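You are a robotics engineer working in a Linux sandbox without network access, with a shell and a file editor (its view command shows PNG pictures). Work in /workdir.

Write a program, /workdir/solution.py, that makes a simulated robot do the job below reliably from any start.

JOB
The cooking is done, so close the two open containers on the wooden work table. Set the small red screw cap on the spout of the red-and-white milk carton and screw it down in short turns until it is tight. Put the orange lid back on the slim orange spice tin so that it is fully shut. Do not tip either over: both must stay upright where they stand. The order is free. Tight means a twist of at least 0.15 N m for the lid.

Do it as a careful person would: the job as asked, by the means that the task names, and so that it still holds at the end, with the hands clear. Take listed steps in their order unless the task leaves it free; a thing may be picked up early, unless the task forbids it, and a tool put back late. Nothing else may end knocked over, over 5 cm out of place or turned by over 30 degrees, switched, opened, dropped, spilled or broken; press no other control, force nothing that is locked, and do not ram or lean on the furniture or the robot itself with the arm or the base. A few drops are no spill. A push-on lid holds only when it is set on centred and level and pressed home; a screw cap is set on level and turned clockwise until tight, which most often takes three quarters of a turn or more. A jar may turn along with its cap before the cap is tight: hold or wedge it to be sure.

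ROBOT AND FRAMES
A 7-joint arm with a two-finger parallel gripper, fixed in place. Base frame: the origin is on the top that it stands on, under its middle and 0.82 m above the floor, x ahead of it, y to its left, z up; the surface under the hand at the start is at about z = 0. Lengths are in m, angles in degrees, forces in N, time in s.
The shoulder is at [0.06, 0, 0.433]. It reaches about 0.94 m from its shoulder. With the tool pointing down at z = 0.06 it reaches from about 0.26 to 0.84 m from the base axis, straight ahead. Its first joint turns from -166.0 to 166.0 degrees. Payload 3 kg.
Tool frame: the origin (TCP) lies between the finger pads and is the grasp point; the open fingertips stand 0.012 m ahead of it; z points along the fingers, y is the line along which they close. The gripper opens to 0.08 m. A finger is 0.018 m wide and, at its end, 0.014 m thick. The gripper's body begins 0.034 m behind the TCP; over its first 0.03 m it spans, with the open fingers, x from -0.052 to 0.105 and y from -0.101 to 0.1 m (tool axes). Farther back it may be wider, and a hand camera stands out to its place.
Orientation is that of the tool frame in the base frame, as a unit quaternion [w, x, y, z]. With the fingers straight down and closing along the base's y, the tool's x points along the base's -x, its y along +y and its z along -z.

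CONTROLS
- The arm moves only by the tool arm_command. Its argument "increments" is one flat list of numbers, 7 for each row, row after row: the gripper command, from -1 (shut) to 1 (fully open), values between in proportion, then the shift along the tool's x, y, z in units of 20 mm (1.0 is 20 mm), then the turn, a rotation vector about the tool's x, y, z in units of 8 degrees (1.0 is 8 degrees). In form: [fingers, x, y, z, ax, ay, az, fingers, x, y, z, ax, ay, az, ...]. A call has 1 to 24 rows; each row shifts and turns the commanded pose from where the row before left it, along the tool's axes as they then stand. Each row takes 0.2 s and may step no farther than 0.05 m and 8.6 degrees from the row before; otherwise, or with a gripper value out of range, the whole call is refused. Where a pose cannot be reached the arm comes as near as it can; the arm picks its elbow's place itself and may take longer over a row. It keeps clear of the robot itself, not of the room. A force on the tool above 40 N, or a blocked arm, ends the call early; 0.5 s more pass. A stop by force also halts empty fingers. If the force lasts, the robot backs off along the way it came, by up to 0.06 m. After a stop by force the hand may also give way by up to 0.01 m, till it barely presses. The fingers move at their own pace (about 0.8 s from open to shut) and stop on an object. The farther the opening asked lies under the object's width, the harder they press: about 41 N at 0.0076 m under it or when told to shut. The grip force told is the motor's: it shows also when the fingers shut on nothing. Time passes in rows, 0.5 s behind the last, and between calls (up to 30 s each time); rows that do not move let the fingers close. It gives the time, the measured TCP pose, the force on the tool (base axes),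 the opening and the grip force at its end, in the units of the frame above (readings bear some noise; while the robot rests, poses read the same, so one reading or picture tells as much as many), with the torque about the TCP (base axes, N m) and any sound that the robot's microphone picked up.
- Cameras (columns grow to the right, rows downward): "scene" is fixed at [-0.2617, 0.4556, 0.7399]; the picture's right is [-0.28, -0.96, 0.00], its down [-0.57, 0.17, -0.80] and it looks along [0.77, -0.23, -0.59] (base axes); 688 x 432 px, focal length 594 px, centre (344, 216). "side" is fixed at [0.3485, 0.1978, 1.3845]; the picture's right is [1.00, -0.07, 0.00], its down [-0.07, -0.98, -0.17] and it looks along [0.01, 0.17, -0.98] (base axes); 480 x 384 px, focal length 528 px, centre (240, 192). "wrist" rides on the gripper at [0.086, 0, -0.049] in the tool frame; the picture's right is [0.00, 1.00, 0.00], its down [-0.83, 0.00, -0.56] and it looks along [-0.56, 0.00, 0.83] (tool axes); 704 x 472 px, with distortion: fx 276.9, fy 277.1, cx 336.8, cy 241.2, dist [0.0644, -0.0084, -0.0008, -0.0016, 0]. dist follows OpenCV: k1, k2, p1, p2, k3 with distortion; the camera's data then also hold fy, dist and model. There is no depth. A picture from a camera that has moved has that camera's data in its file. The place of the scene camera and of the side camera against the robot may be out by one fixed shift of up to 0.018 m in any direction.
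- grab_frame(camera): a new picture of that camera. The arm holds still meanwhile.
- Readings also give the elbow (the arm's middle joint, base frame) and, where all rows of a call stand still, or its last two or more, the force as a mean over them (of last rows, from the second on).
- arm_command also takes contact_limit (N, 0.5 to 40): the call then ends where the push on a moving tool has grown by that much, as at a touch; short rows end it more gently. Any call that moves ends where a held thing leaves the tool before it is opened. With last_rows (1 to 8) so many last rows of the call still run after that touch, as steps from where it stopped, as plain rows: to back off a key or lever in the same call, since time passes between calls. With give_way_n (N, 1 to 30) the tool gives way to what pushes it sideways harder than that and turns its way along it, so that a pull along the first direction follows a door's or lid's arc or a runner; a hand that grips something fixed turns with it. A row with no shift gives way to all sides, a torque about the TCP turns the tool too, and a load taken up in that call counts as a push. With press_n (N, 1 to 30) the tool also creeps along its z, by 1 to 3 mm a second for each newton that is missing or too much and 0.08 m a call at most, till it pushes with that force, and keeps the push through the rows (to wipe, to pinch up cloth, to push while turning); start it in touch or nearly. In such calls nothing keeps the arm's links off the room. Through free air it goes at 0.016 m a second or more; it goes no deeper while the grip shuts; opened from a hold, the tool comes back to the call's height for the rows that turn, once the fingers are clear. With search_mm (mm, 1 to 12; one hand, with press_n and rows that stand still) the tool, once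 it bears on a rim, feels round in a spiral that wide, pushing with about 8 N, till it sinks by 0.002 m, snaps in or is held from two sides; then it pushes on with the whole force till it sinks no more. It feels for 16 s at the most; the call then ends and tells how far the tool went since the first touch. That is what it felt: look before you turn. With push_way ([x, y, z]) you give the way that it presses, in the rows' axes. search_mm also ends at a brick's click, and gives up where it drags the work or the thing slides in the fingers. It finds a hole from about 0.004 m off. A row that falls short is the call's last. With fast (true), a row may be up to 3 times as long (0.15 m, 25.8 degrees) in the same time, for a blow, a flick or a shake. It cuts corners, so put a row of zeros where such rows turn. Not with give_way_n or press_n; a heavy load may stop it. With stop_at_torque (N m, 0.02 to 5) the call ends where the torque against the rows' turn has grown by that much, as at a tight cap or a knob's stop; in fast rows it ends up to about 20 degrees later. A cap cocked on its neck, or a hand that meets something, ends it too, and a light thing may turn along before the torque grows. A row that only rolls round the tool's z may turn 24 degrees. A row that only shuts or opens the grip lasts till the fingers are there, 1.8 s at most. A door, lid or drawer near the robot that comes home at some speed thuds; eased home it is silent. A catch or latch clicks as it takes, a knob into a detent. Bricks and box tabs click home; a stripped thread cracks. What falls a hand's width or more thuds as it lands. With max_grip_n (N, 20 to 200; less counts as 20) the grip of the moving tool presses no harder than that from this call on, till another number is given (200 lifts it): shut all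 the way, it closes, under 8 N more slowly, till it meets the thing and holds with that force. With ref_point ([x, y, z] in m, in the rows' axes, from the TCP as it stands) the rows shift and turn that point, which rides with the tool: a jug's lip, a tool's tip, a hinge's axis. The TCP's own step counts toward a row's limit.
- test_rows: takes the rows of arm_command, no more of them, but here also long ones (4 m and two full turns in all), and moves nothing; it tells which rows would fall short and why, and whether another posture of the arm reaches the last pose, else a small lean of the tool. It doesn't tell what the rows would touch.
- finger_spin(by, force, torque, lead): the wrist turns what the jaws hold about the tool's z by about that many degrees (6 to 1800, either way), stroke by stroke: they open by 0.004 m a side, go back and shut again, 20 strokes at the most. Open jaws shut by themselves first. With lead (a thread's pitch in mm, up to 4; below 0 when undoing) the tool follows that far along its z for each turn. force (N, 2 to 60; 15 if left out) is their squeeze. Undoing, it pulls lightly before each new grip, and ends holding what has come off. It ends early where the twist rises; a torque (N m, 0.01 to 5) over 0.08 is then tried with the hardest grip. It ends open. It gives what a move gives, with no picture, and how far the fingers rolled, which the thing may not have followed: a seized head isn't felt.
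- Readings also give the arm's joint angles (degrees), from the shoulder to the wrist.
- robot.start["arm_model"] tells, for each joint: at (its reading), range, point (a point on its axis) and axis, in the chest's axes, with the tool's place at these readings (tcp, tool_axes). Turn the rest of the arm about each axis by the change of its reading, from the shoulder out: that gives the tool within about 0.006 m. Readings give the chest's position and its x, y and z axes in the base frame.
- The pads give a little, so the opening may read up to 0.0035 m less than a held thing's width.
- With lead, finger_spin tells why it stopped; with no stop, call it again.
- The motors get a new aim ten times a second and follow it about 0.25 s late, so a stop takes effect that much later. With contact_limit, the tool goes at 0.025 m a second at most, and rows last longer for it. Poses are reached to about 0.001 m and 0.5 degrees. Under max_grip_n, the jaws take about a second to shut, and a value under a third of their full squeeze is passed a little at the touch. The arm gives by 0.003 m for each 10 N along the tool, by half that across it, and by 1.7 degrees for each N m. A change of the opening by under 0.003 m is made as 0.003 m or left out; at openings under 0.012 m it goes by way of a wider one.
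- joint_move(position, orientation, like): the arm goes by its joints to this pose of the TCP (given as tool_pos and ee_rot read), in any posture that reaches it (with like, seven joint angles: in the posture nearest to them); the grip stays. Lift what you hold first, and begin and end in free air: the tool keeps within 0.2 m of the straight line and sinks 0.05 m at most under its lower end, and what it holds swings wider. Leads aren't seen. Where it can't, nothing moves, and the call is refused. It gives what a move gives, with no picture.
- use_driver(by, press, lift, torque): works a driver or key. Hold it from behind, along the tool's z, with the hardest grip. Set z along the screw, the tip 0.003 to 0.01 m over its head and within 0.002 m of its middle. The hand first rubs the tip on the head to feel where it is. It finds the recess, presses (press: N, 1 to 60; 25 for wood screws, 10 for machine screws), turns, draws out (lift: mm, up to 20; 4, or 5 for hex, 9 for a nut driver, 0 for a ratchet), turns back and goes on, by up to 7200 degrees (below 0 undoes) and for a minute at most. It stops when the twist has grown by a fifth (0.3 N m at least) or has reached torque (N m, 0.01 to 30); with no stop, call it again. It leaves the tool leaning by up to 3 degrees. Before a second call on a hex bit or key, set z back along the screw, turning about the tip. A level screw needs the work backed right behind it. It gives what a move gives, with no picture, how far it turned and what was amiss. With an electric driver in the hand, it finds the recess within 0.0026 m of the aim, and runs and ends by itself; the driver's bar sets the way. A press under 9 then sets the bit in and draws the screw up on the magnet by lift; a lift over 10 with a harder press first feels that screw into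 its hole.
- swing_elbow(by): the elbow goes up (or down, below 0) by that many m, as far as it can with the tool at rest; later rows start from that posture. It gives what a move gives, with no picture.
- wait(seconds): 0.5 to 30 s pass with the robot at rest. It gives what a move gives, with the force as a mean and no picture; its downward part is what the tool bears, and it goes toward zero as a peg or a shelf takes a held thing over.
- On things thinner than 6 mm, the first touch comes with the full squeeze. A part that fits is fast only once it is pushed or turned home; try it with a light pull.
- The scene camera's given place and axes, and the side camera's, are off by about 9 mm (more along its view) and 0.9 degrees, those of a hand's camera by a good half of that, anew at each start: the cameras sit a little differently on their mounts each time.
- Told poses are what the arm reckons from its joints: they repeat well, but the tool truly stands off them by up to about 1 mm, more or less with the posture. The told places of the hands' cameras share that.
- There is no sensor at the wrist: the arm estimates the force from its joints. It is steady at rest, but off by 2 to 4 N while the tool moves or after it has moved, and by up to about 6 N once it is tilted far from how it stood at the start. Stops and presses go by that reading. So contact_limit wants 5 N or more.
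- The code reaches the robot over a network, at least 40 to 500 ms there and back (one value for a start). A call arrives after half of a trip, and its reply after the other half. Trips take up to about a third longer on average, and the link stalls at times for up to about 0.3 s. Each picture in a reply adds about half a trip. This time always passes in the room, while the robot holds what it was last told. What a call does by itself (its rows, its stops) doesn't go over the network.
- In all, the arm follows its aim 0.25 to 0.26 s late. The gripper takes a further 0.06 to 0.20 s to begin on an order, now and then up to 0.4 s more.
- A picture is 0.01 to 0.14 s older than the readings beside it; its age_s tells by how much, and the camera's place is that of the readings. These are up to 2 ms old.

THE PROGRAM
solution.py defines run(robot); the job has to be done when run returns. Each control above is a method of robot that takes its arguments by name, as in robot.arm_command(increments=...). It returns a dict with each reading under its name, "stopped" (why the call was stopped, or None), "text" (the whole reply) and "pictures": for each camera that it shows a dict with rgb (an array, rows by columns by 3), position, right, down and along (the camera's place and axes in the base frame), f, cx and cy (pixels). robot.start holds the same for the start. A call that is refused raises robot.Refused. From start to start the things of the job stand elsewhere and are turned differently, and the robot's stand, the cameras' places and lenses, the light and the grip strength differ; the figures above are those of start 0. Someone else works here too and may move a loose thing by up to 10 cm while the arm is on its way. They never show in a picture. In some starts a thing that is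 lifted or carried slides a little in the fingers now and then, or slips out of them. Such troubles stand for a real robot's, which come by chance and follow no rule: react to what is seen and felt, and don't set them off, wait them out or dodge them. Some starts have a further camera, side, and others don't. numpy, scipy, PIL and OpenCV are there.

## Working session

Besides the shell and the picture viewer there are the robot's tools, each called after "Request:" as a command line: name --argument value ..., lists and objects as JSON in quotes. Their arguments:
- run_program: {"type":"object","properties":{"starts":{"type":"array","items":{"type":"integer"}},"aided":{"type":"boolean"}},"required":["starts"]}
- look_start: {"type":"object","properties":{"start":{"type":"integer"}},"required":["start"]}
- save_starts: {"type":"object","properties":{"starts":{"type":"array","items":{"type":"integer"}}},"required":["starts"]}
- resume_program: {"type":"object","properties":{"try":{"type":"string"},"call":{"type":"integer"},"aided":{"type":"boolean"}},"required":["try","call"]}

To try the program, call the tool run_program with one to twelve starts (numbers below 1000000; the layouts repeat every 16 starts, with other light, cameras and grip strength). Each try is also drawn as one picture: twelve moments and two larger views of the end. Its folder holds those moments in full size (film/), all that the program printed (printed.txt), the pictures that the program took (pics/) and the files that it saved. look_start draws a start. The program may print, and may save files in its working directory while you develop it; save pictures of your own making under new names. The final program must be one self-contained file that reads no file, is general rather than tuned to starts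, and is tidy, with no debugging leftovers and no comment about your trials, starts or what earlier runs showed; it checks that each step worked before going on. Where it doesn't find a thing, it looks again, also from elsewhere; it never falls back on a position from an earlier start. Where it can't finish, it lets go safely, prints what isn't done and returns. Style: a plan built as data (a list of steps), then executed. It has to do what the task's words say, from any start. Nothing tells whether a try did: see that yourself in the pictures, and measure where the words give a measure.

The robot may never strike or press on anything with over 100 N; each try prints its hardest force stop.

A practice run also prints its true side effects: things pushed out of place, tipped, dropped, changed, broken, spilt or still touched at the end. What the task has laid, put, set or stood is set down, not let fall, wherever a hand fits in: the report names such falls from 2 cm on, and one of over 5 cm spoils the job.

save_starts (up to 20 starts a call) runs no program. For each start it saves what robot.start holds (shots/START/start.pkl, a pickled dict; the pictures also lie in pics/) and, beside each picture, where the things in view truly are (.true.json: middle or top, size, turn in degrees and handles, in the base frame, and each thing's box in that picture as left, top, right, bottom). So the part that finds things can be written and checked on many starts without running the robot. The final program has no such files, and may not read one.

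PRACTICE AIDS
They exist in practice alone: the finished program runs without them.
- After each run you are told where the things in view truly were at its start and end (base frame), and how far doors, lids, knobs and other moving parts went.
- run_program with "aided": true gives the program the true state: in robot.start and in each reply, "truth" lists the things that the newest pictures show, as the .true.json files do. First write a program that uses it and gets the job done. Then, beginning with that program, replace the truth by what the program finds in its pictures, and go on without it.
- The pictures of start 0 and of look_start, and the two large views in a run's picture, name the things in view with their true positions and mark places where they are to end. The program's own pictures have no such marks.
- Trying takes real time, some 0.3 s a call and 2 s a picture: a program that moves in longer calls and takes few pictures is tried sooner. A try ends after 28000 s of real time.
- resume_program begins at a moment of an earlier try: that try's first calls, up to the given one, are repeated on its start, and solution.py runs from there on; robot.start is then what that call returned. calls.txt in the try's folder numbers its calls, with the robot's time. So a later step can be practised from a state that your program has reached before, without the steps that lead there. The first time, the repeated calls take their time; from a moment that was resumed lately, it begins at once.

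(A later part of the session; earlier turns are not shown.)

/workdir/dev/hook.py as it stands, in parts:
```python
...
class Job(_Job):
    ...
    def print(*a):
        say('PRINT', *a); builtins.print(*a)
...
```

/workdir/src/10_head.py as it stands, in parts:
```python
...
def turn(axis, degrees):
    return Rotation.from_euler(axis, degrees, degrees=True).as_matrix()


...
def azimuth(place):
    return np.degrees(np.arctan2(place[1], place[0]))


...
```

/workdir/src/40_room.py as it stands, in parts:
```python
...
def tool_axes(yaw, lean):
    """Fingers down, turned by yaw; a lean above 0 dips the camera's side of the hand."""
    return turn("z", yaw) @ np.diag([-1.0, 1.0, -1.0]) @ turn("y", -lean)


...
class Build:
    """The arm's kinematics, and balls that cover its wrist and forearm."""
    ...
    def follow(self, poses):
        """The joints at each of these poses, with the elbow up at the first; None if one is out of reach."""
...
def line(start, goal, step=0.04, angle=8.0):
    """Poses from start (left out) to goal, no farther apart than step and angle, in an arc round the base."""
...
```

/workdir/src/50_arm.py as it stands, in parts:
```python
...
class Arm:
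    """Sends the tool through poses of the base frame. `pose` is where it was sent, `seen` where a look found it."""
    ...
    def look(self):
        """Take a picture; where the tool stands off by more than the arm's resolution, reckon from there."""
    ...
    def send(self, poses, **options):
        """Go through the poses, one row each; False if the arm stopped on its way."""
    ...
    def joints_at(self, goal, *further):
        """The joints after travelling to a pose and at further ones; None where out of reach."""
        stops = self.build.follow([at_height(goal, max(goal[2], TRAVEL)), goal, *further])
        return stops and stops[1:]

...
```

```bash
cd /workdir; cat dev/lib.py; cat dev/base2.py; cat > dev/t_ik2.py <<'E'
import sys,time; sys.path.insert(0,'dev')
from lib import *
st=pickle.load(open('shots/4/start.pkl','rb'))
print(st['arm_model'])
b=Build(st)
b.range=b.range+[-100,100]
for r in (0.26,0.28,0.3,0.32,0.35,0.38,0.4):
    for z,lean in ((0.014,0),(0.06,0),(0.205,0),(0.235,0),(0.27,0),(0.3,-10),(0.33,0),(0.42,-10)):
        f=turn('z',45)@[r,0,z]
        s=b.follow([np.r_[f,45,lean]])
        print(r,z,lean,None if s is None else s[0].round(1))
E
python dev/t_ik2.py
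```

```text
import pickle, glob, sys, os
src = ''.join(open(f).read() for f in sorted(glob.glob('/workdir/src/*.py')))
exec(src)
np.set_printoptions(precision=4, suppress=True, linewidth=200)
def say(*a): pass
class Run:
    def __init__(s, name):
        s.dir = name if name.startswith('/') else glob.glob('/workdir/runs/%s*' % name)[0]
        d = pickle.load(open(s.dir + '/log.pkl', 'rb')); s.__dict__.update(d)
        files = sorted((f for f in glob.glob(s.dir + '/pics/*.png') if not os.path.basename(f).startswith('000')), key=lambda f: int(os.path.basename(f).split('_')[0]))
        calls = [i + 1 for i, (n, k, r) in enumerate(s.log) if r['pictures']]
        assert len(files) == len(calls), (len(files), len(calls))
        s.file = dict(zip(calls, files))
    def view(s, call, mount=None):
        p = dict(list(s.log[call - 1][2]['pictures'].values())[0]); p['rgb'] = cv2.imread(s.file[call])[:, :, ::-1].copy()
        return View(p, s.mount if mount is None else mount)
    def truth(s, call, name):
        for t in s.log[call - 1][2].get('truth', []):
            if t['name'] == name: return t
if __name__ == '__main__':
    r = Run(sys.argv[1]); cols, sc, box = sys.argv[2:5]
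    os.system('rm -f /workdir/v/a.png')
    ims = []
    for c in map(int, sys.argv[5:]):
        im = cv2.imread(r.file[c])
        if box != 'all':
            x0, y0, x1, y1 = map(int, box.split(',')); im = im[y0:y1, x0:x1]
        im = cv2.resize(im, None, fx=float(sc), fy=float(sc), interpolation=cv2.INTER_CUBIC if float(sc) > 1 else cv2.INTER_AREA)
        if ims: im = cv2.resize(im, ims[0].shape[1::-1])
        cv2.putText(im, str(c), (3, 14), 0, 0.5, (0, 255, 0), 1); ims.append(im)
    cols = int(cols)
    while len(ims) % cols: ims.append(ims[0] * 0)
    cv2.imwrite('/workdir/v/a.png', np.vstack([np.hstack(ims[i:i + cols]) for i in range(0, len(ims), cols)]))
import numpy as np, pickle, json
from scipy.spatial.transform import Rotation as Rot
np.set_printoptions(precision=4,suppress=True,linewidth=160)
def down(yaw,lean=0.0):
    return Rot.from_euler('z',yaw,degrees=True).as_matrix()@np.diag([-1.,1,-1])@Rot.from_euler('y',-lean,degrees=True).as_matrix()
class B:
    def __init__(s,robot,g=1.0):
        s.r=robot; s.g=g; s.log=[]; s.truth={}; s.note(robot.start)
        if 'tool_pos' not in robot.start: s.note(robot.wait(seconds=0.5))
        s.sync()
    def sync(s):
        s.p=np.array(s.last['tool_pos']); q=s.last['ee_rot']; s.R=Rot.from_quat([q[1],q[2],q[3],q[0]]).as_matrix()
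        y=np.degrees(np.arctan2(-s.R[1,0],-s.R[0,0])); j=s.last['joint angles']; y0=j[0]+j[2]-j[6]
        s.yaw=y+360*np.round((y0-y)/360); s.lean=np.degrees(np.arcsin(-s.R[2,0]))
    def note(s,rep,tag=''):
        if 'tool_pos' in rep: s.last=rep
        for t in rep.get('truth',[]) or []: s.truth[t['name']]=t
        s.log.append((tag,rep,getattr(s,'p',None),getattr(s,'R',None)))
        return rep
    def go(s,p,yaw=None,lean=None,tag='',step=0.04,ang=8.0,**k):
        yaw=s.yaw if yaw is None else yaw; lean=s.lean if lean is None else lean
        a=np.r_[s.p,s.yaw,s.lean]; b=np.r_[p,yaw,lean]
        n=int(max(1,np.ceil(np.linalg.norm(b[:3]-a[:3])/step),np.ceil(np.linalg.norm(b[3:]-a[3:])/ang)))
        rows=[]
        for i in range(1,n+1):
            w=a+(b-a)*i/n; R=down(w[3],w[4])
            rows.append([s.g,*(s.R.T@(w[:3]-s.p)/0.02),*(Rot.from_matrix(s.R.T@R).as_rotvec(degrees=True)/8)])
            s.p,s.R=w[:3],R
        s.yaw,s.lean=yaw,lean
        for i in range(0,n,24):
            rep=s.cmd(rows[i:i+24],tag,**k)
            if rep['stopped']: s.sync(); break
        return rep
    def cmd(s,rows,tag='',**k):
        rep=s.note(s.r.arm_command(increments=[float(x) for r in rows for x in r],**k),tag)
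        if tag or rep['stopped']: s.show(tag,rep)
        return rep
    def show(s,tag,rep):
        print(tag,'t',rep['t'],'p',rep['tool_pos'],'F',rep.get('mean force',rep['wrist_force']),'T',rep['torque'],'w',rep['gripper_width'],rep['gripper_force'],(rep['stopped'] or '')[:50],rep.get('heard',''))
    def grip(s,g,**k):
        s.g=g; return s.cmd([[g,0,0,0,0,0,0]],'grip',**k)
    def pic(s,tag='',cam='wrist'):
        return s.note(s.r.grab_frame(camera=cam),tag)
    def save(s,name='log.pkl'):
        pickle.dump(s.log,open(name,'wb'))
{'at': [59.39, -10.9, 29.58, 128.18, 6.09, 61.49, 85.6], 'range': [[-164.0, 164.0], [-99.0, 99.0], [-164.0, 164.0], [6.0, 174.0], [-164.0, 164.0], [-33.0, 179.0], [-209.0, 119.0]], 'point': [[0.06, 0.0, 0.0], [0.06, 0.0, 0.0], [0.0296, -0.0514, 0.3103], [0.0304, 0.0299, 0.3239], [0.0505, 0.4061, 0.2125], [0.0505, 0.4061, 0.2125], [0.0573, 0.4937, 0.1055]], 'axis': [[0.0, 0.0, 1.0], [-0.8607, 0.5092, 0.0], [-0.0963, -0.1627, 0.982], [-0.9953, 0.0256, -0.0933], [0.0674, 0.8759, -0.4777], [-0.9971, 0.0766, -0.0001], [0.0, -0.0005, -1.0]], 'slides': [False, False, False, False, False, False, False], 'tcp': [0.0573, 0.4937, 0.0055], 'tool_axes': [[-1.0, -0.0001, 0.0], [-0.0001, 1.0, -0.0005], [0.0, -0.0005, -1.0]]}
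0.26 0.014 0 [ 56.   48.4   0.  167.3   0.  -35.7  11. ]
0.26 0.06 0 [ 56.   35.6   0.  173.9   0.  -29.5  11. ]
0.26 0.205 0 [ 55.8 -25.    0.  187.8  -0.   17.2  10.8]
0.26 0.235 0 [ 55.8 -37.6   0.  188.   -0.   29.6  10.8]
0.26 0.27 0 [ 56.  -50.4   0.  186.8  -0.   43.7  11. ]
0.26 0.3 -10 [ 54.8 -46.6   0.  177.8   2.   58.6   8.6]
0.26 0.33 0 [ 56.  -62.4   0.  181.6  -0.   60.7  11. ]
0.26 0.42 -10 [ 54.6 -57.2   0.  164.4   1.7  82.7   9.2]
0.28 0.014 0 [ 55.1  46.5   0.  165.4   0.  -31.8  10.1]
0.28 0.06 0 [ 55.1  34.    0.  171.7   0.  -25.7  10.1]
0.28 0.205 0 [ 55.1 -20.4   0.  184.2  -0.   16.2  10.1]
0.28 0.235 0 [ 55.1 -31.9   0.  184.4  -0.   27.4  10.1]
0.28 0.27 0 [ 55.1 -42.8   0.  183.4  -0.   39.4  10.1]
0.28 0.3 -10 [ 54.1 -40.7   0.  174.7   1.9  55.9   7.9]
0.28 0.33 0 [ 55.1 -55.    0.  178.8  -0.   56.3  10.1]
0.28 0.42 -10 [ 53.9 -52.3   0.  162.1   1.5  80.1   8.4]
0.3 0.014 0 [ 54.3  45.    0.  163.3   0.  -28.3   9.3]
0.3 0.06 0 [ 54.3  32.8   0.  169.2   0.  -22.    9.3]
0.3 0.205 0 [ 54.3 -16.4   0.  180.7  -0.   15.7   9.4]
0.3 0.235 0 [ 54.3 -26.5   0.  180.9  -0.   25.6   9.3]
0.3 0.27 0 [ 54.3 -36.6   0.  180.   -0.   36.7   9.3]
0.3 0.3 -10 [ 53.5 -35.4   0.  171.5   1.8  53.8   7.3]
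0.3 0.33 0 [ 54.3 -48.6   0.  175.9  -0.   52.7   9.3]
0.3 0.42 -10 [ 53.3 -47.4   0.  159.6   1.5  77.7   7.9]
0.32 0.014 0 [ 53.7  43.7   0.  160.9   0.  -24.6   8.7]
0.32 0.06 0 [ 53.7  32.    0.  166.6   0.  -18.6   8.7]
0.32 0.205 0 [ 53.7 -12.9   0.  177.2  -0.   15.7   8.7]
0.32 0.235 0 [ 53.7 -22.    0.  177.4  -0.   24.6   8.7]
0.32 0.27 0 [ 53.7 -31.2   0.  176.6  -0.   34.7   8.7]
0.32 0.3 -10 [ 53.  -30.7   0.  168.3   1.8  52.3   6.8]
0.32 0.33 0 [ 53.7 -42.8   0.  172.8  -0.   50.    8.7]
0.32 0.42 -10 [ 52.8 -42.8   0.  157.    1.4  75.8   7.3]
0.35 0.014 0 [ 52.8  42.4   0.  157.2   0.  -19.7   7.8]
0.35 0.06 0 [ 52.9  31.5   0.  162.6   0.  -14.1   7.8]
0.35 0.205 0 [ 52.8  -8.5   0.  172.1  -0.   16.4   7.8]
0.35 0.235 0 [ 52.8 -16.2   0.  172.2  -0.   23.9   7.8]
0.35 0.27 0 [ 52.8 -24.3   0.  171.5  -0.   32.8   7.8]
0.35 0.3 -10 [ 52.3 -24.2   0.  163.3   1.6  50.9   6.2]
0.35 0.33 0 [ 52.8 -35.1   0.  168.3  -0.   46.8   7.8]
0.35 0.42 -10 [ 52.1 -36.4   0.  152.9   1.3  73.5   6.6]
0.38 0.014 0 [ 52.2  41.9   0.  153.2   0.  -15.2   7.2]
0.38 0.06 0 [ 52.2  31.5   0.  158.2   0.   -9.6   7.1]
0.38 0.205 0 [ 52.2  -4.1   0.  166.9  -0.   17.3   7.2]
0.38 0.235 0 [ 52.2 -11.1   0.  167.   -0.   24.1   7.2]
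0.38 0.27 0 [ 52.2 -18.4   0.  166.3  -0.   32.    7.2]
0.38 0.3 -10 [ 51.6 -18.3   0.  158.3   1.5  50.    5.5]
0.38 0.33 0 [ 52.2 -28.4   0.  163.4  -0.   45.    7.2]
0.38 0.42 -10 [ 51.6 -30.3   0.  148.4   1.2  71.8   6.1]
0.4 0.014 0 [ 51.8  41.7   0.  150.3   0.1 -12.1   6.7]
0.4 0.06 0 [ 51.8  31.8   0.  155.1   0.   -6.9   6.7]
0.4 0.205 0 [ 51.8  -1.5   0.  163.3  -0.   18.2   6.8]
0.4 0.235 0 [ 51.8  -7.9   0.  163.5  -0.   24.5   6.8]
0.4 0.27 0 [ 51.8 -14.7   0.  162.9  -0.   31.9   6.8]
0.4 0.3 -10 [ 51.4 -14.9   0.  154.7   1.4  50.1   5.3]
0.4 0.33 0 [ 51.8 -24.2   0.  160.1  -0.   44.2   6.8]
0.4 0.42 -10 [ 51.2 -26.4   0.  145.4   1.1  71.    5.8]
```

```bash
cd /workdir; cat > dev/t_lay.py <<'E'
import json,glob,numpy as np,os
rows={}
for d in glob.glob('shots/*'):
    s=int(os.path.basename(d)); T={}
    for f in glob.glob(d+'/pics/*.true.json')+glob.glob(d+'/*.true.json'):
        j=json.load(open(f)); j=j if isinstance(j,list) else j.get('things',j)
        for t in j: T[t['name']]=t
    r=[]
    for n in ('milk carton','lid','cinnamon tin','cinnamon tin lid'):
        t=T.get(n)
        r.append('   none               ' if t is None else '(%.3f %.3f) d=%.3f'%(t['centre'][0],t['centre'][1],np.hypot(t['centre'][0]-.06,t['centre'][1])))
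    rows[(s%16,s)]=r
for k in sorted(rows): print(k,*rows[k])
E
python dev/t_lay.py; ls shots/4 shots/4/pics
```

```text
(0, 0) (0.311 0.219) d=0.333 (0.375 0.262) d=0.410 (0.445 0.582) d=0.698 (0.453 0.481) d=0.621
(0, 16) (0.311 0.219) d=0.333 (0.375 0.262) d=0.410 (0.445 0.582) d=0.698    none               
(0, 32) (0.311 0.219) d=0.333    none                (0.445 0.582) d=0.698    none               
(1, 1) (0.229 0.286) d=0.332    none                (0.535 0.547) d=0.724 (0.453 0.481) d=0.621
(1, 17) (0.229 0.286) d=0.332 (0.375 0.262) d=0.410 (0.535 0.547) d=0.724    none               
(1, 33) (0.229 0.286) d=0.332    none                (0.535 0.547) d=0.724    none               
(1, 20001) (0.229 0.286) d=0.332 (0.375 0.262) d=0.410 (0.535 0.547) d=0.724    none               
(1, 777777) (0.229 0.286) d=0.332 (0.375 0.262) d=0.410 (0.535 0.547) d=0.724 (0.453 0.481) d=0.621
(2, 2) (0.506 0.337) d=0.559 (0.375 0.262) d=0.410 (0.619 0.479) d=0.736 (0.453 0.481) d=0.621
(2, 18) (0.506 0.337) d=0.559 (0.375 0.262) d=0.410 (0.619 0.479) d=0.736    none               
(2, 34) (0.506 0.337) d=0.559 (0.375 0.262) d=0.410 (0.619 0.479) d=0.736 (0.453 0.481) d=0.621
(2, 300002) (0.506 0.337) d=0.559 (0.375 0.262) d=0.410 (0.619 0.479) d=0.736    none               
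(3, 3) (0.583 0.389) d=0.652    none                (0.498 0.348) d=0.559    none               
(3, 19) (0.583 0.389) d=0.652    none                (0.498 0.348) d=0.559    none               
(3, 35) (0.583 0.389) d=0.652 (0.339 0.226) d=0.359 (0.498 0.348) d=0.559 (0.417 0.445) d=0.571
(3, 400003) (0.583 0.389) d=0.652 (0.339 0.226) d=0.359 (0.498 0.348) d=0.559 (0.417 0.445) d=0.571
(3, 555555) (0.583 0.389) d=0.652 (0.339 0.226) d=0.359 (0.498 0.348) d=0.559    none               
(4, 4) (0.188 0.256) d=0.286    none                (0.298 0.387) d=0.454    none               
(4, 20) (0.188 0.256) d=0.286 (0.339 0.226) d=0.359 (0.298 0.387) d=0.454 (0.417 0.445) d=0.571
(4, 36) (0.188 0.256) d=0.286    none                (0.298 0.387) d=0.454    none               
(5, 5) (0.197 0.322) d=0.350 (0.375 0.262) d=0.410 (0.602 0.488) d=0.729 (0.453 0.481) d=0.621
(5, 21) (0.197 0.322) d=0.350 (0.375 0.262) d=0.410 (0.602 0.488) d=0.729    none               
(5, 37) (0.197 0.322) d=0.350 (0.375 0.262) d=0.410 (0.602 0.488) d=0.729    none               
(6, 6) (0.316 -0.052) d=0.261    none                (0.787 0.086) d=0.732    none               
(6, 22) (0.316 -0.052) d=0.261 (0.400 -0.080) d=0.349 (0.787 0.086) d=0.732    none               
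(6, 38) (0.316 -0.052) d=0.261    none                (0.787 0.086) d=0.732    none               
(7, 7) (0.311 0.223) d=0.336    none                (0.635 0.470) d=0.743    none               
(7, 23) (0.311 0.223) d=0.336    none                (0.635 0.470) d=0.743    none               
(7, 39) (0.311 0.223) d=0.336    none                (0.635 0.470) d=0.743    none               
(8, 8) (0.211 0.299) d=0.335 (0.375 0.262) d=0.410 (0.535 0.544) d=0.722 (0.453 0.481) d=0.621
(8, 24) (0.211 0.299) d=0.335 (0.375 0.262) d=0.410 (0.535 0.544) d=0.722    none               
(8, 40) (0.211 0.299) d=0.335 (0.375 0.262) d=0.410 (0.535 0.544) d=0.722    none               
(8, 1000) (0.211 0.299) d=0.335 (0.375 0.262) d=0.410 (0.535 0.544) d=0.722 (0.453 0.481) d=0.621
(8, 888888) (0.211 0.299) d=0.335 (0.375 0.262) d=0.410 (0.535 0.544) d=0.722 (0.453 0.481) d=0.621
(9, 9) (0.421 0.284) d=0.459 (0.339 0.226) d=0.359 (0.530 0.348) d=0.585 (0.417 0.445) d=0.571
(9, 25) (0.421 0.284) d=0.459 (0.339 0.226) d=0.359 (0.530 0.348) d=0.585 (0.417 0.445) d=0.571
(9, 41) (0.421 0.284) d=0.459 (0.339 0.226) d=0.359 (0.530 0.348) d=0.585 (0.417 0.445) d=0.571
(10, 10) (0.334 0.202) d=0.340 (0.410 0.297) d=0.459 (0.615 0.515) d=0.757    none               
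(10, 26) (0.334 0.202) d=0.340    none                (0.615 0.515) d=0.757    none               
(10, 42) (0.334 0.202) d=0.340 (0.410 0.297) d=0.459 (0.615 0.515) d=0.757    none               
(11, 11) (0.385 0.484) d=0.583 (0.410 0.297) d=0.459 (0.467 0.427) d=0.590    none               
(11, 27) (0.385 0.484) d=0.583 (0.410 0.297) d=0.459 (0.467 0.427) d=0.590 (0.488 0.516) d=0.670
(11, 43) (0.385 0.484) d=0.583    none                (0.467 0.427) d=0.590    none               
(12, 12) (0.372 0.416) d=0.520 (0.410 0.297) d=0.459 (0.504 0.651) d=0.788    none               
(12, 28) (0.372 0.416) d=0.520    none                (0.504 0.651) d=0.788    none               
(12, 44) (0.372 0.416) d=0.520 (0.410 0.297) d=0.459 (0.504 0.651) d=0.788 (0.488 0.516) d=0.670
(13, 13) (0.314 0.373) d=0.451 (0.410 0.297) d=0.459 (0.458 0.432) d=0.587    none               
(13, 29) (0.314 0.373) d=0.451    none                (0.458 0.432) d=0.587    none               
(13, 45) (0.314 0.373) d=0.451 (0.410 0.297) d=0.459 (0.458 0.432) d=0.587 (0.488 0.516) d=0.670
(14, 14) (0.561 0.489) d=0.700    none                (0.531 0.595) d=0.759    none               
(14, 30) (0.561 0.489) d=0.700 (0.375 0.262) d=0.410 (0.531 0.595) d=0.759 (0.453 0.481) d=0.621
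(14, 46) (0.561 0.489) d=0.700 (0.375 0.262) d=0.410 (0.531 0.595) d=0.759    none               
(15, 15) (0.317 0.233) d=0.347    none                (0.587 0.511) d=0.734    none               
(15, 31) (0.317 0.233) d=0.347 (0.375 0.262) d=0.410 (0.587 0.511) d=0.734    none               
(15, 47) (0.317 0.233) d=0.347    none                (0.587 0.511) d=0.734    none               
(15, 999999) (0.317 0.233) d=0.347 (0.375 0.262) d=0.410 (0.587 0.511) d=0.734 (0.453 0.481) d=0.621
shots/4:
pics
start.pkl

shots/4/pics:
000_scene.json
000_scene.png
000_scene.true.json
000_side.json
000_side.png
000_side.true.json
000_wrist.json
000_wrist.png
000_wrist.true.json
```

```bash
cd /workdir; cat src/10_head.py src/20_view.py src/30_fit.py src/40_room.py src/50_arm.py > solution.py; cat >> solution.py <<'E'

np.set_printoptions(precision=4, suppress=True, linewidth=200)
def say(*a): print(*a)
def run(robot):
    arm=Arm(robot)
    T={t['name']:t for t in robot.start['truth']}
    c=np.array(T['milk carton']['centre']); print(c, arm.pose, arm.reading['joint angles'])
    az=azimuth(c)
    def go(p,**k):
        ok=arm.send([*line(arm.pose,np.array(p,float))],**k)
        r=arm.reading
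        print(np.array(p),'ok',ok,'t',r['t'],'pos',r['tool_pos'],'q',r['joint angles'],'elbow',r['elbow'],'F',r['wrist_force'], r['text'][-150:] if not ok else '')
    go([c[0]+0.1,c[1],0.36,az,0])
    arm.reading=robot.swing_elbow(by=0.3); arm.look(); print(arm.reading['joint angles'])
    go([c[0],c[1],0.33,az,0])
    go([c[0],c[1],0.27,az,0])
    go([c[0],c[1],0.235,az,0])
    go([c[0],c[1],0.215,az,0])
    robot.grab_frame(camera='scene')
    for y in (40,80,120,160,120,80,40,0,-40,-80,-40,0):
        go([c[0],c[1],0.215,az+y,0])
    for by in (-0.03,-0.03,-0.03):
        arm.reading=robot.swing_elbow(by=by); arm.look(); print('swing',arm.reading['joint angles'],arm.reading['elbow'],arm.seen, arm.reading['text'][-200:])
    robot.grab_frame(camera='scene')
    for y in (40,80,120,160,120,80,40,0,-40,-80,-40,0):
        go([c[0],c[1],0.215,az+y,0])
    go([c[0],c[1],0.33,az,0])
E
```

```text
(no output)
```

Request:
run_program --starts '[6]' --aided true

```text
start 6: the program ran to its end; ended at 32 s after 68 calls; force stops 0; side effects: none; picture: runs/014_start6/film.png
truly, at the start (base frame, m): milk carton middle [0.316, -0.052, 0.099], turned -6.0 degrees; cinnamon tin middle [0.787, 0.086, 0.054], turned 102.0 degrees
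truly, at the end (base frame, m): milk carton middle [0.316, -0.052, 0.099], turned -6.0 degrees; cinnamon tin middle [0.787, 0.086, 0.054], turned 102.0 degrees; lid middle [0.4, -0.08, 0.006], turned 90.0 degrees; unshelled almond middle [0.267, -0.201, 0.015], turned -176.0 degrees; glazed bowl middle [0.4, -0.215, 0.025], turned -87.0 degrees; unshelled almond middle [0.218, -0.201, 0.015], turned -176.0 degrees; unshelled almond middle [0.268, -0.233, 0.015], turned 178.0 degrees; unshelled almond middle [0.174, -0.2, 0.015], turned -171.0 degrees; unshelled almond middle [0.22, -0.236, 0.015], turned 170.0 degrees; almond basket middle [0.22, -0.235, 0.015], turned -180.0 degrees; unshelled almond middle [0.269, -0.271, 0.015], turned -180.0 degrees; unshelled almond middle [0.173, -0.236, 0.015], turned 172.0 degrees; unshelled almond middle [0.218, -0.27, 0.015], turned -176.0 degrees; unshelled almond middle [0.171, -0.272, 0.015], turned 172.0 degrees; green-banded coffee cup middle [0.525, -0.236, 0.029], turned 120.0 degrees; cinnamon tin lid middle [0.61, 0.02, 0.007], turned 90.0 degrees
roached as far as the arm can: row 1 (row 1: the arm would meet the robot's body; short by 0.015 m and 8.0 [0.3156, -0.0519, 0.2898] [  0.316   -0.052    0.215  -49.3447   0.    ] [0.2, 2.4, 0.7]
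[  0.316   -0.052    0.215  -49.3447   0.    ] ok False t 28.6 pos [0.3156, -0.0519, 0.2898] q [36.2, -66.9, -62.8, 173.7, -60.6, 70.2, 39.7] elbow [-0.1191, -0.222, 0.591] F [0.2, 2.4, 0.7] w a turn about the tool's z of: [80.0, 0.0]
chest position: [-0.0001, -0.0001, 0.4328]
chest axes: [[1.0, 0.0, 0.0], [0.0, 1.0, 0.0], [0.0, 0.0, 1.0]]
   stopped: : [-0.1191, -0.222, 0.591]
out of reach, approached as far as the arm can: row 1 (row 1: the arm would meet the robot's body; short by 0.008 m and 8.0 [0.3156, -0.0519, 0.2898] [  0.316   -0.052    0.215  -89.3447   0.    ] [0.1, 2.3, 0.8]
[  0.316   -0.052    0.215  -89.3447   0.    ] ok False t 29.4 pos [0.3156, -0.0519, 0.2898] q [36.2, -66.9, -62.8, 173.7, -60.6, 70.2, 39.7] elbow [-0.1191, -0.222, 0.591] F [0.1, 2.3, 0.8] w a turn about the tool's z of: [80.0, 0.0]
chest position: [-0.0001, -0.0001, 0.4328]
chest axes: [[1.0, 0.0, 0.0], [0.0, 1.0, 0.0], [0.0, 0.0, 1.0]]
   stopped: : [-0.1191, -0.222, 0.591]
out of reach, approached as far as the arm can: row 1 (row 1: the arm would meet the robot's body; short by 0.015 m and 8.0 [0.3156, -0.0519, 0.2898] [  0.316   -0.052    0.215  -49.3447   0.    ] [-0.1, 2.4, 0.8]
[  0.316   -0.052    0.215  -49.3447   0.    ] ok False t 30.2 pos [0.3156, -0.0519, 0.2898] q [36.2, -66.9, -62.8, 173.7, -60.6, 70.2, 39.7] elbow [-0.1191, -0.222, 0.591] F [-0.1, 2.4, 0.8] w a turn about the tool's z of: [80.0, 0.0]
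chest position: [-0.0001, -0.0001, 0.4328]
chest axes: [[1.0, 0.0, 0.0], [0.0, 1.0, 0.0], [0.0, 0.0, 1.0]]
   stopped: : [-0.1191, -0.222, 0.591]
out of reach, approached as far as the arm can: row 1 (row 1: the arm would meet the robot's body; short by 0.038 m and 0.0 [0.3156, -0.0519, 0.2898] [ 0.316  -0.052   0.215  -9.3447  0.    ] [0.2, 2.4, 0.7]
[ 0.316  -0.052   0.215  -9.3447  0.    ] ok False t 31.0 pos [0.3156, -0.0519, 0.2898] q [36.2, -66.9, -62.8, 173.7, -60.6, 70.2, 39.7] elbow [-0.1191, -0.222, 0.591] F [0.2, 2.4, 0.7] w a turn about the tool's z of: [80.0, 0.0]
chest position: [-0.0001, -0.0001, 0.4328]
chest axes: [[1.0, 0.0, 0.0], [0.0, 1.0, 0.0], [0.0, 0.0, 1.0]]
[ 0.316  -0.052   0.33   -9.3447  0.    ] ok True t 31.9 pos [0.3159, -0.0514, 0.3295] q [36.4, -71.4, -55.1, 171.3, -53.2, 76.7, 38.6] elbow [-0.1289, -0.223, 0.5779] F [0.1, 0.9, -1.5]
```

```bash
cd /workdir; cut -c1-260 runs/014_start6/printed.txt | grep -v '^chest' | head -70; ls runs/014_start6/pics
```

```text
[ 0.316 -0.052  0.099] [0.3509 0.2933 0.3787 0.2526 0.1733] [43.9, -19.5, 1.3, 147.8, 0.5, 51.7, 44.7]
[ 0.416  -0.052   0.36   -9.3447  0.    ] ok True t 2.6 pos [0.4146, -0.0523, 0.3593] q [16.7, -30.7, -26.0, 157.5, -16.2, 52.1, 13.3] elbow [-0.0229, -0.063, 0.7431] F [1.2, 1.5, 0.1] 
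[8.8, -29.1, -17.9, 157.7, -11.0, 51.1, 9.4]
[ 0.316  -0.052   0.33   -9.3447  0.    ] ok True t 5.5 pos [0.3161, -0.052, 0.3302] q [23.3, -59.0, -42.3, 173.2, -40.0, 64.3, 27.8] elbow [-0.1379, -0.1461, 0.6482] F [0.0, 1.7, 0.3] 
   stopped: : [-0.1191, -0.223, 0.591]
out of reach, approached as far as the arm can: row 2 (row 2: the arm would meet the robot's body; short by 0.02 m and 0.0  [0.3156, -0.0518, 0.2898] [ 0.316  -0.052   0.27   -9.3447  0.    ] [0.2, 2.4, 0.8]
[ 0.316  -0.052   0.27   -9.3447  0.    ] ok False t 6.4 pos [0.3156, -0.0518, 0.2898] q [36.3, -66.9, -62.9, 173.7, -60.6, 70.3, 39.7] elbow [-0.1191, -0.223, 0.591] F [0.2, 2.4, 0.8] n about the tool's z of: [80.0, 0.0]
   stopped: : [-0.1191, -0.222, 0.591]
out of reach, approached as far as the arm can: row 1 (row 1: the arm would meet the robot's body; short by 0.028 m and 0.0 [0.3156, -0.0519, 0.2898] [ 0.316  -0.052   0.235  -9.3447  0.    ] [0.1, 2.2, 0.9]
[ 0.316  -0.052   0.235  -9.3447  0.    ] ok False t 7.3 pos [0.3156, -0.0519, 0.2898] q [36.2, -66.9, -62.8, 173.7, -60.6, 70.2, 39.7] elbow [-0.1191, -0.222, 0.591] F [0.1, 2.2, 0.9] w a turn about the tool's z of: [80.0, 0.0]
   stopped: : [-0.1191, -0.222, 0.591]
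out of reach, approached as far as the arm can: row 1 (row 1: the arm would meet the robot's body; short by 0.038 m and 0.0 [0.3156, -0.0519, 0.2898] [ 0.316  -0.052   0.215  -9.3447  0.    ] [0.0, 2.3, 0.7]
[ 0.316  -0.052   0.215  -9.3447  0.    ] ok False t 8.1 pos [0.3156, -0.0519, 0.2898] q [36.2, -66.9, -62.8, 173.7, -60.6, 70.2, 39.7] elbow [-0.1191, -0.222, 0.591] F [0.0, 2.3, 0.7] w a turn about the tool's z of: [80.0, 0.0]
   stopped: : [-0.1191, -0.222, 0.591]
out of reach, approached as far as the arm can: row 1 (row 1: the arm would meet the robot's body; short by 0.015 m and 8.0 [0.3156, -0.0519, 0.2898] [ 0.316  -0.052   0.215  30.6553  0.    ] [-0.1, 2.2, 0.9]
[ 0.316  -0.052   0.215  30.6553  0.    ] ok False t 9.0 pos [0.3156, -0.0519, 0.2898] q [36.2, -66.9, -62.8, 173.7, -60.6, 70.2, 39.7] elbow [-0.1191, -0.222, 0.591] F [-0.1, 2.2, 0.9] w a turn about the tool's z of: [80.0, 0.0]
   stopped: : [-0.1191, -0.222, 0.591]
out of reach, approached as far as the arm can: row 1 (row 1: the arm would meet the robot's body; short by 0.007 m and 7.0 [0.3156, -0.0519, 0.2898] [ 0.316  -0.052   0.215  70.6553  0.    ] [0.1, 2.3, 0.7]
[ 0.316  -0.052   0.215  70.6553  0.    ] ok False t 9.9 pos [0.3156, -0.0519, 0.2898] q [36.2, -66.9, -62.8, 173.7, -60.6, 70.2, 39.7] elbow [-0.1191, -0.222, 0.591] F [0.1, 2.3, 0.7] w a turn about the tool's z of: [80.0, 0.0]
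   stopped: : [-0.1191, -0.222, 0.591]
out of reach, approached as far as the arm can: row 1 (row 1: the arm would meet the robot's body; short by 0.005 m and 8.0 [0.3156, -0.0519, 0.2898] [  0.316   -0.052    0.215  110.6553   0.    ] [-0.1, 2.3, 0.8]
[  0.316   -0.052    0.215  110.6553   0.    ] ok False t 10.7 pos [0.3156, -0.0519, 0.2898] q [36.2, -66.9, -62.8, 173.7, -60.6, 70.2, 39.7] elbow [-0.1191, -0.222, 0.591] F [-0.1, 2.3, 0.8] w a turn about the tool's z of: [80.0, 0.0]
   stopped: : [-0.1191, -0.222, 0.591]
out of reach, approached as far as the arm can: row 1 (row 1: the arm would meet the robot's body; short by 0.004 m and 8.0 [0.3156, -0.0519, 0.2898] [  0.316   -0.052    0.215  150.6553   0.    ] [0.1, 2.4, 0.9]
[  0.316   -0.052    0.215  150.6553   0.    ] ok False t 11.5 pos [0.3156, -0.0519, 0.2898] q [36.2, -66.9, -62.8, 173.7, -60.6, 70.2, 39.7] elbow [-0.1191, -0.222, 0.591] F [0.1, 2.4, 0.9] w a turn about the tool's z of: [80.0, 0.0]
   stopped: : [-0.1191, -0.222, 0.591]
out of reach, approached as far as the arm can: row 1 (row 1: the arm would meet the robot's body; short by 0.005 m and 8.0 [0.3156, -0.0519, 0.2898] [  0.316   -0.052    0.215  110.6553   0.    ] [0.0, 2.2, 0.9]
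[  0.316   -0.052    0.215  110.6553   0.    ] ok False t 12.4 pos [0.3156, -0.0519, 0.2898] q [36.2, -66.9, -62.8, 173.7, -60.6, 70.2, 39.7] elbow [-0.1191, -0.222, 0.591] F [0.0, 2.2, 0.9] w a turn about the tool's z of: [80.0, 0.0]
   stopped: : [-0.1191, -0.222, 0.591]
out of reach, approached as far as the arm can: row 1 (row 1: the arm would meet the robot's body; short by 0.007 m and 7.0 [0.3156, -0.0519, 0.2898] [ 0.316  -0.052   0.215  70.6553  0.    ] [0.2, 2.3, 0.9]
[ 0.316  -0.052   0.215  70.6553  0.    ] ok False t 13.2 pos [0.3156, -0.0519, 0.2898] q [36.2, -66.9, -62.8, 173.7, -60.6, 70.2, 39.7] elbow [-0.1191, -0.222, 0.591] F [0.2, 2.3, 0.9] w a turn about the tool's z of: [80.0, 0.0]
   stopped: : [-0.1191, -0.222, 0.591]
out of reach, approached as far as the arm can: row 1 (row 1: the arm would meet the robot's body; short by 0.013 m and 7.0 [0.3156, -0.0519, 0.2898] [ 0.316  -0.052   0.215  30.6553  0.    ] [0.1, 2.3, 0.7]
[ 0.316  -0.052   0.215  30.6553  0.    ] ok False t 14.0 pos [0.3156, -0.0519, 0.2898] q [36.2, -66.9, -62.8, 173.7, -60.6, 70.2, 39.7] elbow [-0.1191, -0.222, 0.591] F [0.1, 2.3, 0.7] w a turn about the tool's z of: [80.0, 0.0]
   stopped: : [-0.1191, -0.222, 0.591]
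out of reach, approached as far as the arm can: row 1 (row 1: the arm would meet the robot's body; short by 0.038 m and 0.0 [0.3156, -0.0519, 0.2898] [ 0.316  -0.052   0.215  -9.3447  0.    ] [0.1, 2.1, 0.7]
[ 0.316  -0.052   0.215  -9.3447  0.    ] ok False t 14.8 pos [0.3156, -0.0519, 0.2898] q [36.2, -66.9, -62.8, 173.7, -60.6, 70.2, 39.7] elbow [-0.1191, -0.222, 0.591] F [0.1, 2.1, 0.7] w a turn about the tool's z of: [80.0, 0.0]
   stopped: : [-0.1191, -0.222, 0.591]
out of reach, approached as far as the arm can: row 1 (row 1: the arm would meet the robot's body; short by 0.015 m and 8.0 [0.3156, -0.0519, 0.2898] [  0.316   -0.052    0.215  -49.3447   0.    ] [0.1, 2.3, 1.0]
[  0.316   -0.052    0.215  -49.3447   0.    ] ok False t 15.7 pos [0.3156, -0.0519, 0.2898] q [36.2, -66.9, -62.8, 173.7, -60.6, 70.2, 39.7] elbow [-0.1191, -0.222, 0.591] F [0.1, 2.3, 1.0] w a turn about the tool's z of: [80.0, 0.0]
   stopped: : [-0.1191, -0.222, 0.591]
out of reach, approached as far as the arm can: row 1 (row 1: the arm would meet the robot's body; short by 0.008 m and 8.0 [0.3156, -0.0519, 0.2898] [  0.316   -0.052    0.215  -89.3447   0.    ] [0.2, 2.2, 0.8]
[  0.316   -0.052    0.215  -89.3447   0.    ] ok False t 16.5 pos [0.3156, -0.0519, 0.2898] q [36.2, -66.9, -62.8, 173.7, -60.6, 70.2, 39.7] elbow [-0.1191, -0.222, 0.591] F [0.2, 2.2, 0.8] w a turn about the tool's z of: [80.0, 0.0]
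   stopped: : [-0.1191, -0.222, 0.591]
out of reach, approached as far as the arm can: row 1 (row 1: the arm would meet the robot's body; short by 0.015 m and 8.0 [0.3156, -0.0519, 0.2898] [  0.316   -0.052    0.215  -49.3447   0.    ] [0.0, 2.3, 0.9]
[  0.316   -0.052    0.215  -49.3447   0.    ] ok False t 17.3 pos [0.3156, -0.0519, 0.2898] q [36.2, -66.9, -62.8, 173.7, -60.6, 70.2, 39.7] elbow [-0.1191, -0.222, 0.591] F [0.0, 2.3, 0.9] w a turn about the tool's z of: [80.0, 0.0]
   stopped: : [-0.1191, -0.222, 0.591]
out of reach, approached as far as the arm can: row 1 (row 1: the arm would meet the robot's body; short by 0.038 m and 0.0 [0.3156, -0.0519, 0.2898] [ 0.316  -0.052   0.215  -9.3447  0.    ] [0.1, 2.3, 0.9]
[ 0.316  -0.052   0.215  -9.3447  0.    ] ok False t 18.2 pos [0.3156, -0.0519, 0.2898] q [36.2, -66.9, -62.8, 173.7, -60.6, 70.2, 39.7] elbow [-0.1191, -0.222, 0.591] F [0.1, 2.3, 0.9] w a turn about the tool's z of: [80.0, 0.0]
swing [36.2, -66.9, -62.8, 173.7, -60.6, 70.2, 39.7] [-0.1191, -0.222, 0.591] [ 0.3157 -0.0519  0.2905 -9.375  -0.1395] , 39.7]
elbow: [-0.1191, -0.222, 0.591]
out of reach, approached as far as the arm can: row 1
swing [36.2, -66.9, -62.8, 173.7, -60.6, 70.2, 39.7] [-0.1191, -0.222, 0.591] [ 0.3157 -0.0519  0.2904 -9.375  -0.1395] , 39.7]
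elbow: [-0.1191, -0.222, 0.591]
out of reach, approached as far as the arm can: row 1
swing [36.2, -66.9, -62.8, 173.7, -60.6, 70.2, 39.7] [-0.1191, -0.222, 0.591] [ 0.3156 -0.0519  0.2904 -9.3753 -0.1418] , 39.7]
elbow: [-0.1191, -0.222, 0.591]
out of reach, approached as far as the arm can: row 1
   stopped: : [-0.1191, -0.222, 0.591]
out of reach, approached as far as the arm can: row 1 (row 1: the arm would meet the robot's body; short by 0.015 m and 8.0 [0.3156, -0.0519, 0.2898] [ 0.316  -0.052   0.215  30.6553  0.    ] [0.0, 2.4, 0.7]
[ 0.316  -0.052   0.215  30.6553  0.    ] ok False t 21.9 pos [0.3156, -0.0519, 0.2898] q [36.2, -66.9, -62.8, 173.7, -60.6, 70.2, 39.7] elbow [-0.1191, -0.222, 0.591] F [0.0, 2.4, 0.7] w a turn about the tool's z of: [80.0, 0.0]
   stopped: : [-0.1191, -0.222, 0.591]
out of reach, approached as far as the arm can: row 1 (row 1: the arm would meet the robot's body; short by 0.007 m and 7.0 [0.3156, -0.0519, 0.2898] [ 0.316  -0.052   0.215  70.6553  0.    ] [0.1, 2.4, 0.7]
[ 0.316  -0.052   0.215  70.6553  0.    ] ok False t 22.7 pos [0.3156, -0.0519, 0.2898] q [36.2, -66.9, -62.8, 173.7, -60.6, 70.2, 39.7] elbow [-0.1191, -0.222, 0.591] F [0.1, 2.4, 0.7] w a turn about the tool's z of: [80.0, 0.0]
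   stopped: : [-0.1191, -0.222, 0.591]
out of reach, approached as far as the arm can: row 1 (row 1: the arm would meet the robot's body; short by 0.005 m and 8.0 [0.3156, -0.0519, 0.2898] [  0.316   -0.052    0.215  110.6553   0.    ] [0.1, 2.4, 0.6]
[  0.316   -0.052    0.215  110.6553   0.    ] ok False t 23.5 pos [0.3156, -0.0519, 0.2898] q [36.2, -66.9, -62.8, 173.7, -60.6, 70.2, 39.7] elbow [-0.1191, -0.222, 0.591] F [0.1, 2.4, 0.6] w a turn about the tool's z of: [80.0, 0.0]
   stopped: : [-0.1191, -0.222, 0.591]
out of reach, approached as far as the arm can: row 1 (row 1: the arm would meet the robot's body; short by 0.004 m and 8.0 [0.3156, -0.0519, 0.2898] [  0.316   -0.052    0.215  150.6553   0.    ] [0.1, 2.2, 0.9]
[  0.316   -0.052    0.215  150.6553   0.    ] ok False t 24.4 pos [0.3156, -0.0519, 0.2898] q [36.2, -66.9, -62.8, 173.7, -60.6, 70.2, 39.7] elbow [-0.1191, -0.222, 0.591] F [0.1, 2.2, 0.9] w a turn about the tool's z of: [80.0, 0.0]
000_scene.json
000_scene.png
000_side.json
000_side.png
000_wrist.json
000_wrist.png
001_wrist.json
001_wrist.png
004_wrist.json
004_wrist.png
008_wrist.json
008_wrist.png
010_wrist.json
010_wrist.png
012_wrist.json
012_wrist.png
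013_scene.json
013_scene.png
015_wrist.json
015_wrist.png
017_wrist.json
017_wrist.png
019_wrist.json
019_wrist.png
021_wrist.json
021_wrist.png
023_wrist.json
023_wrist.png
025_wrist.json
025_wrist.png
028_wrist.json
028_wrist.png
030_wrist.json
030_wrist.png
032_wrist.json
032_wrist.png
034_wrist.json
034_wrist.png
036_wrist.json
036_wrist.png
038_wrist.json
038_wrist.png
041_wrist.json
041_wrist.png
043_wrist.json
043_wrist.png
045_wrist.json
045_wrist.png
046_scene.json
046_scene.png
048_wrist.json
048_wrist.png
050_wrist.json
050_wrist.png
052_wrist.json
052_wrist.png
054_wrist.json
054_wrist.png
056_wrist.json
056_wrist.png
058_wrist.json
058_wrist.png
061_wrist.json
061_wrist.png
063_wrist.json
063_wrist.png
065_wrist.json
065_wrist.png
067_wrist.json
067_wrist.png
069_wrist.json
069_wrist.png
071_wrist.json
071_wrist.png
```

View /workdir/runs/014_start6/film.png

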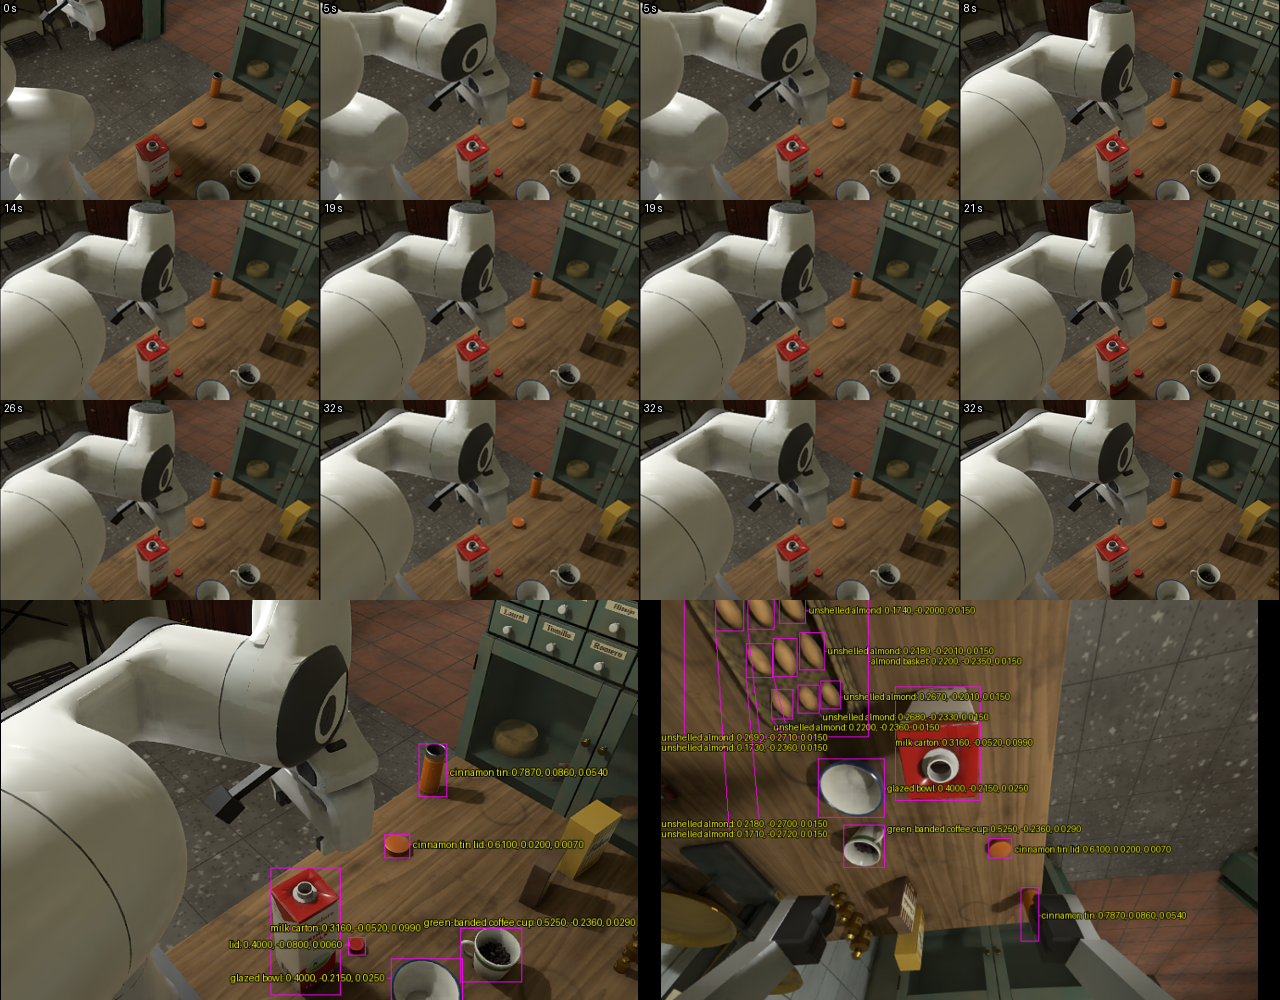

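```bash
cd /workdir; cat src/10_head.py src/20_view.py src/30_fit.py src/40_room.py src/50_arm.py > solution.py; cat >> solution.py <<'E'

np.set_printoptions(precision=4, suppress=True, linewidth=200)
def say(*a): print(*a)
def run(robot):
    arm=Arm(robot)
    T={t['name']:t for t in robot.start['truth']}
    c=np.array(T['milk carton']['centre']); print(c, arm.pose, arm.reading['joint angles'])
    az=azimuth(c-[0.06,0,0]); out=turn('z',az)[:,0]
    def go(p,**k):
        ok=arm.send([*line(arm.pose,np.array(p,float))],**k)
        r=arm.reading
        print('GO',np.array(p),'ok',ok,'t',r['t'],'q',r['joint angles'],'elbow',r['elbow'],'F',r['wrist_force'])
    def test(poses):
        rows=[];p,A=arm.pose,arm.axes
        for pose in poses:
            axes=tool_axes(*pose[3:])
            rows+=[1,*((pose-p)[:3]@A/0.02),*(Rotation.from_matrix(A.T@axes).as_rotvec(degrees=True)/8)]
            p,A=pose,axes
        return robot.test_rows(increments=[float(x) for x in rows])
    for y0,sg in ((0,-1),(180,1)):
        far=np.r_[c[:2]+0.12*out[:2],0.30,az+y0,0]
        go(far)
        arm.reading=robot.swing_elbow(by=0.3); arm.look(); print('swing',arm.reading['joint angles'])
        arm.reading=robot.swing_elbow(by=0.3); arm.look(); print('swing',arm.reading['joint angles'])
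        for lean in (0,8,14,20,25):
            for dy in (-60,-40,-25,0,25,40,60):
                y=az+y0+dy
                rep=test([np.r_[far[:3],y,sg*lean],np.r_[c[:2],0.27,y,sg*lean],np.r_[c[:2],0.204,y,sg*lean]])
                j=arm.joints_at(np.r_[c[:2],0.204,y,sg*lean])
                print('T',y0,lean,dy,'mine',j and j[0].round(),'|',rep['text'][:230].replace('\n',' / '))
        print({k:v for k,v in rep.items() if k!='pictures'})
        go(np.r_[far[:3],az+y0,sg*20])
        go(np.r_[c[:2],0.27,az+y0,sg*20])
        go(np.r_[c[:2],0.22,az+y0,sg*20])
        robot.grab_frame(camera='scene');robot.grab_frame(camera='wrist')
        for dy in (25,-25,25,-25,25,-25,0):
            go(np.r_[c[:2],0.22,az+y0+dy,sg*20])
        go(np.r_[c[:2],0.27,az+y0,sg*20])
        go(np.r_[far[:3],az+y0,sg*20])
E
```

```text
(no output)
```

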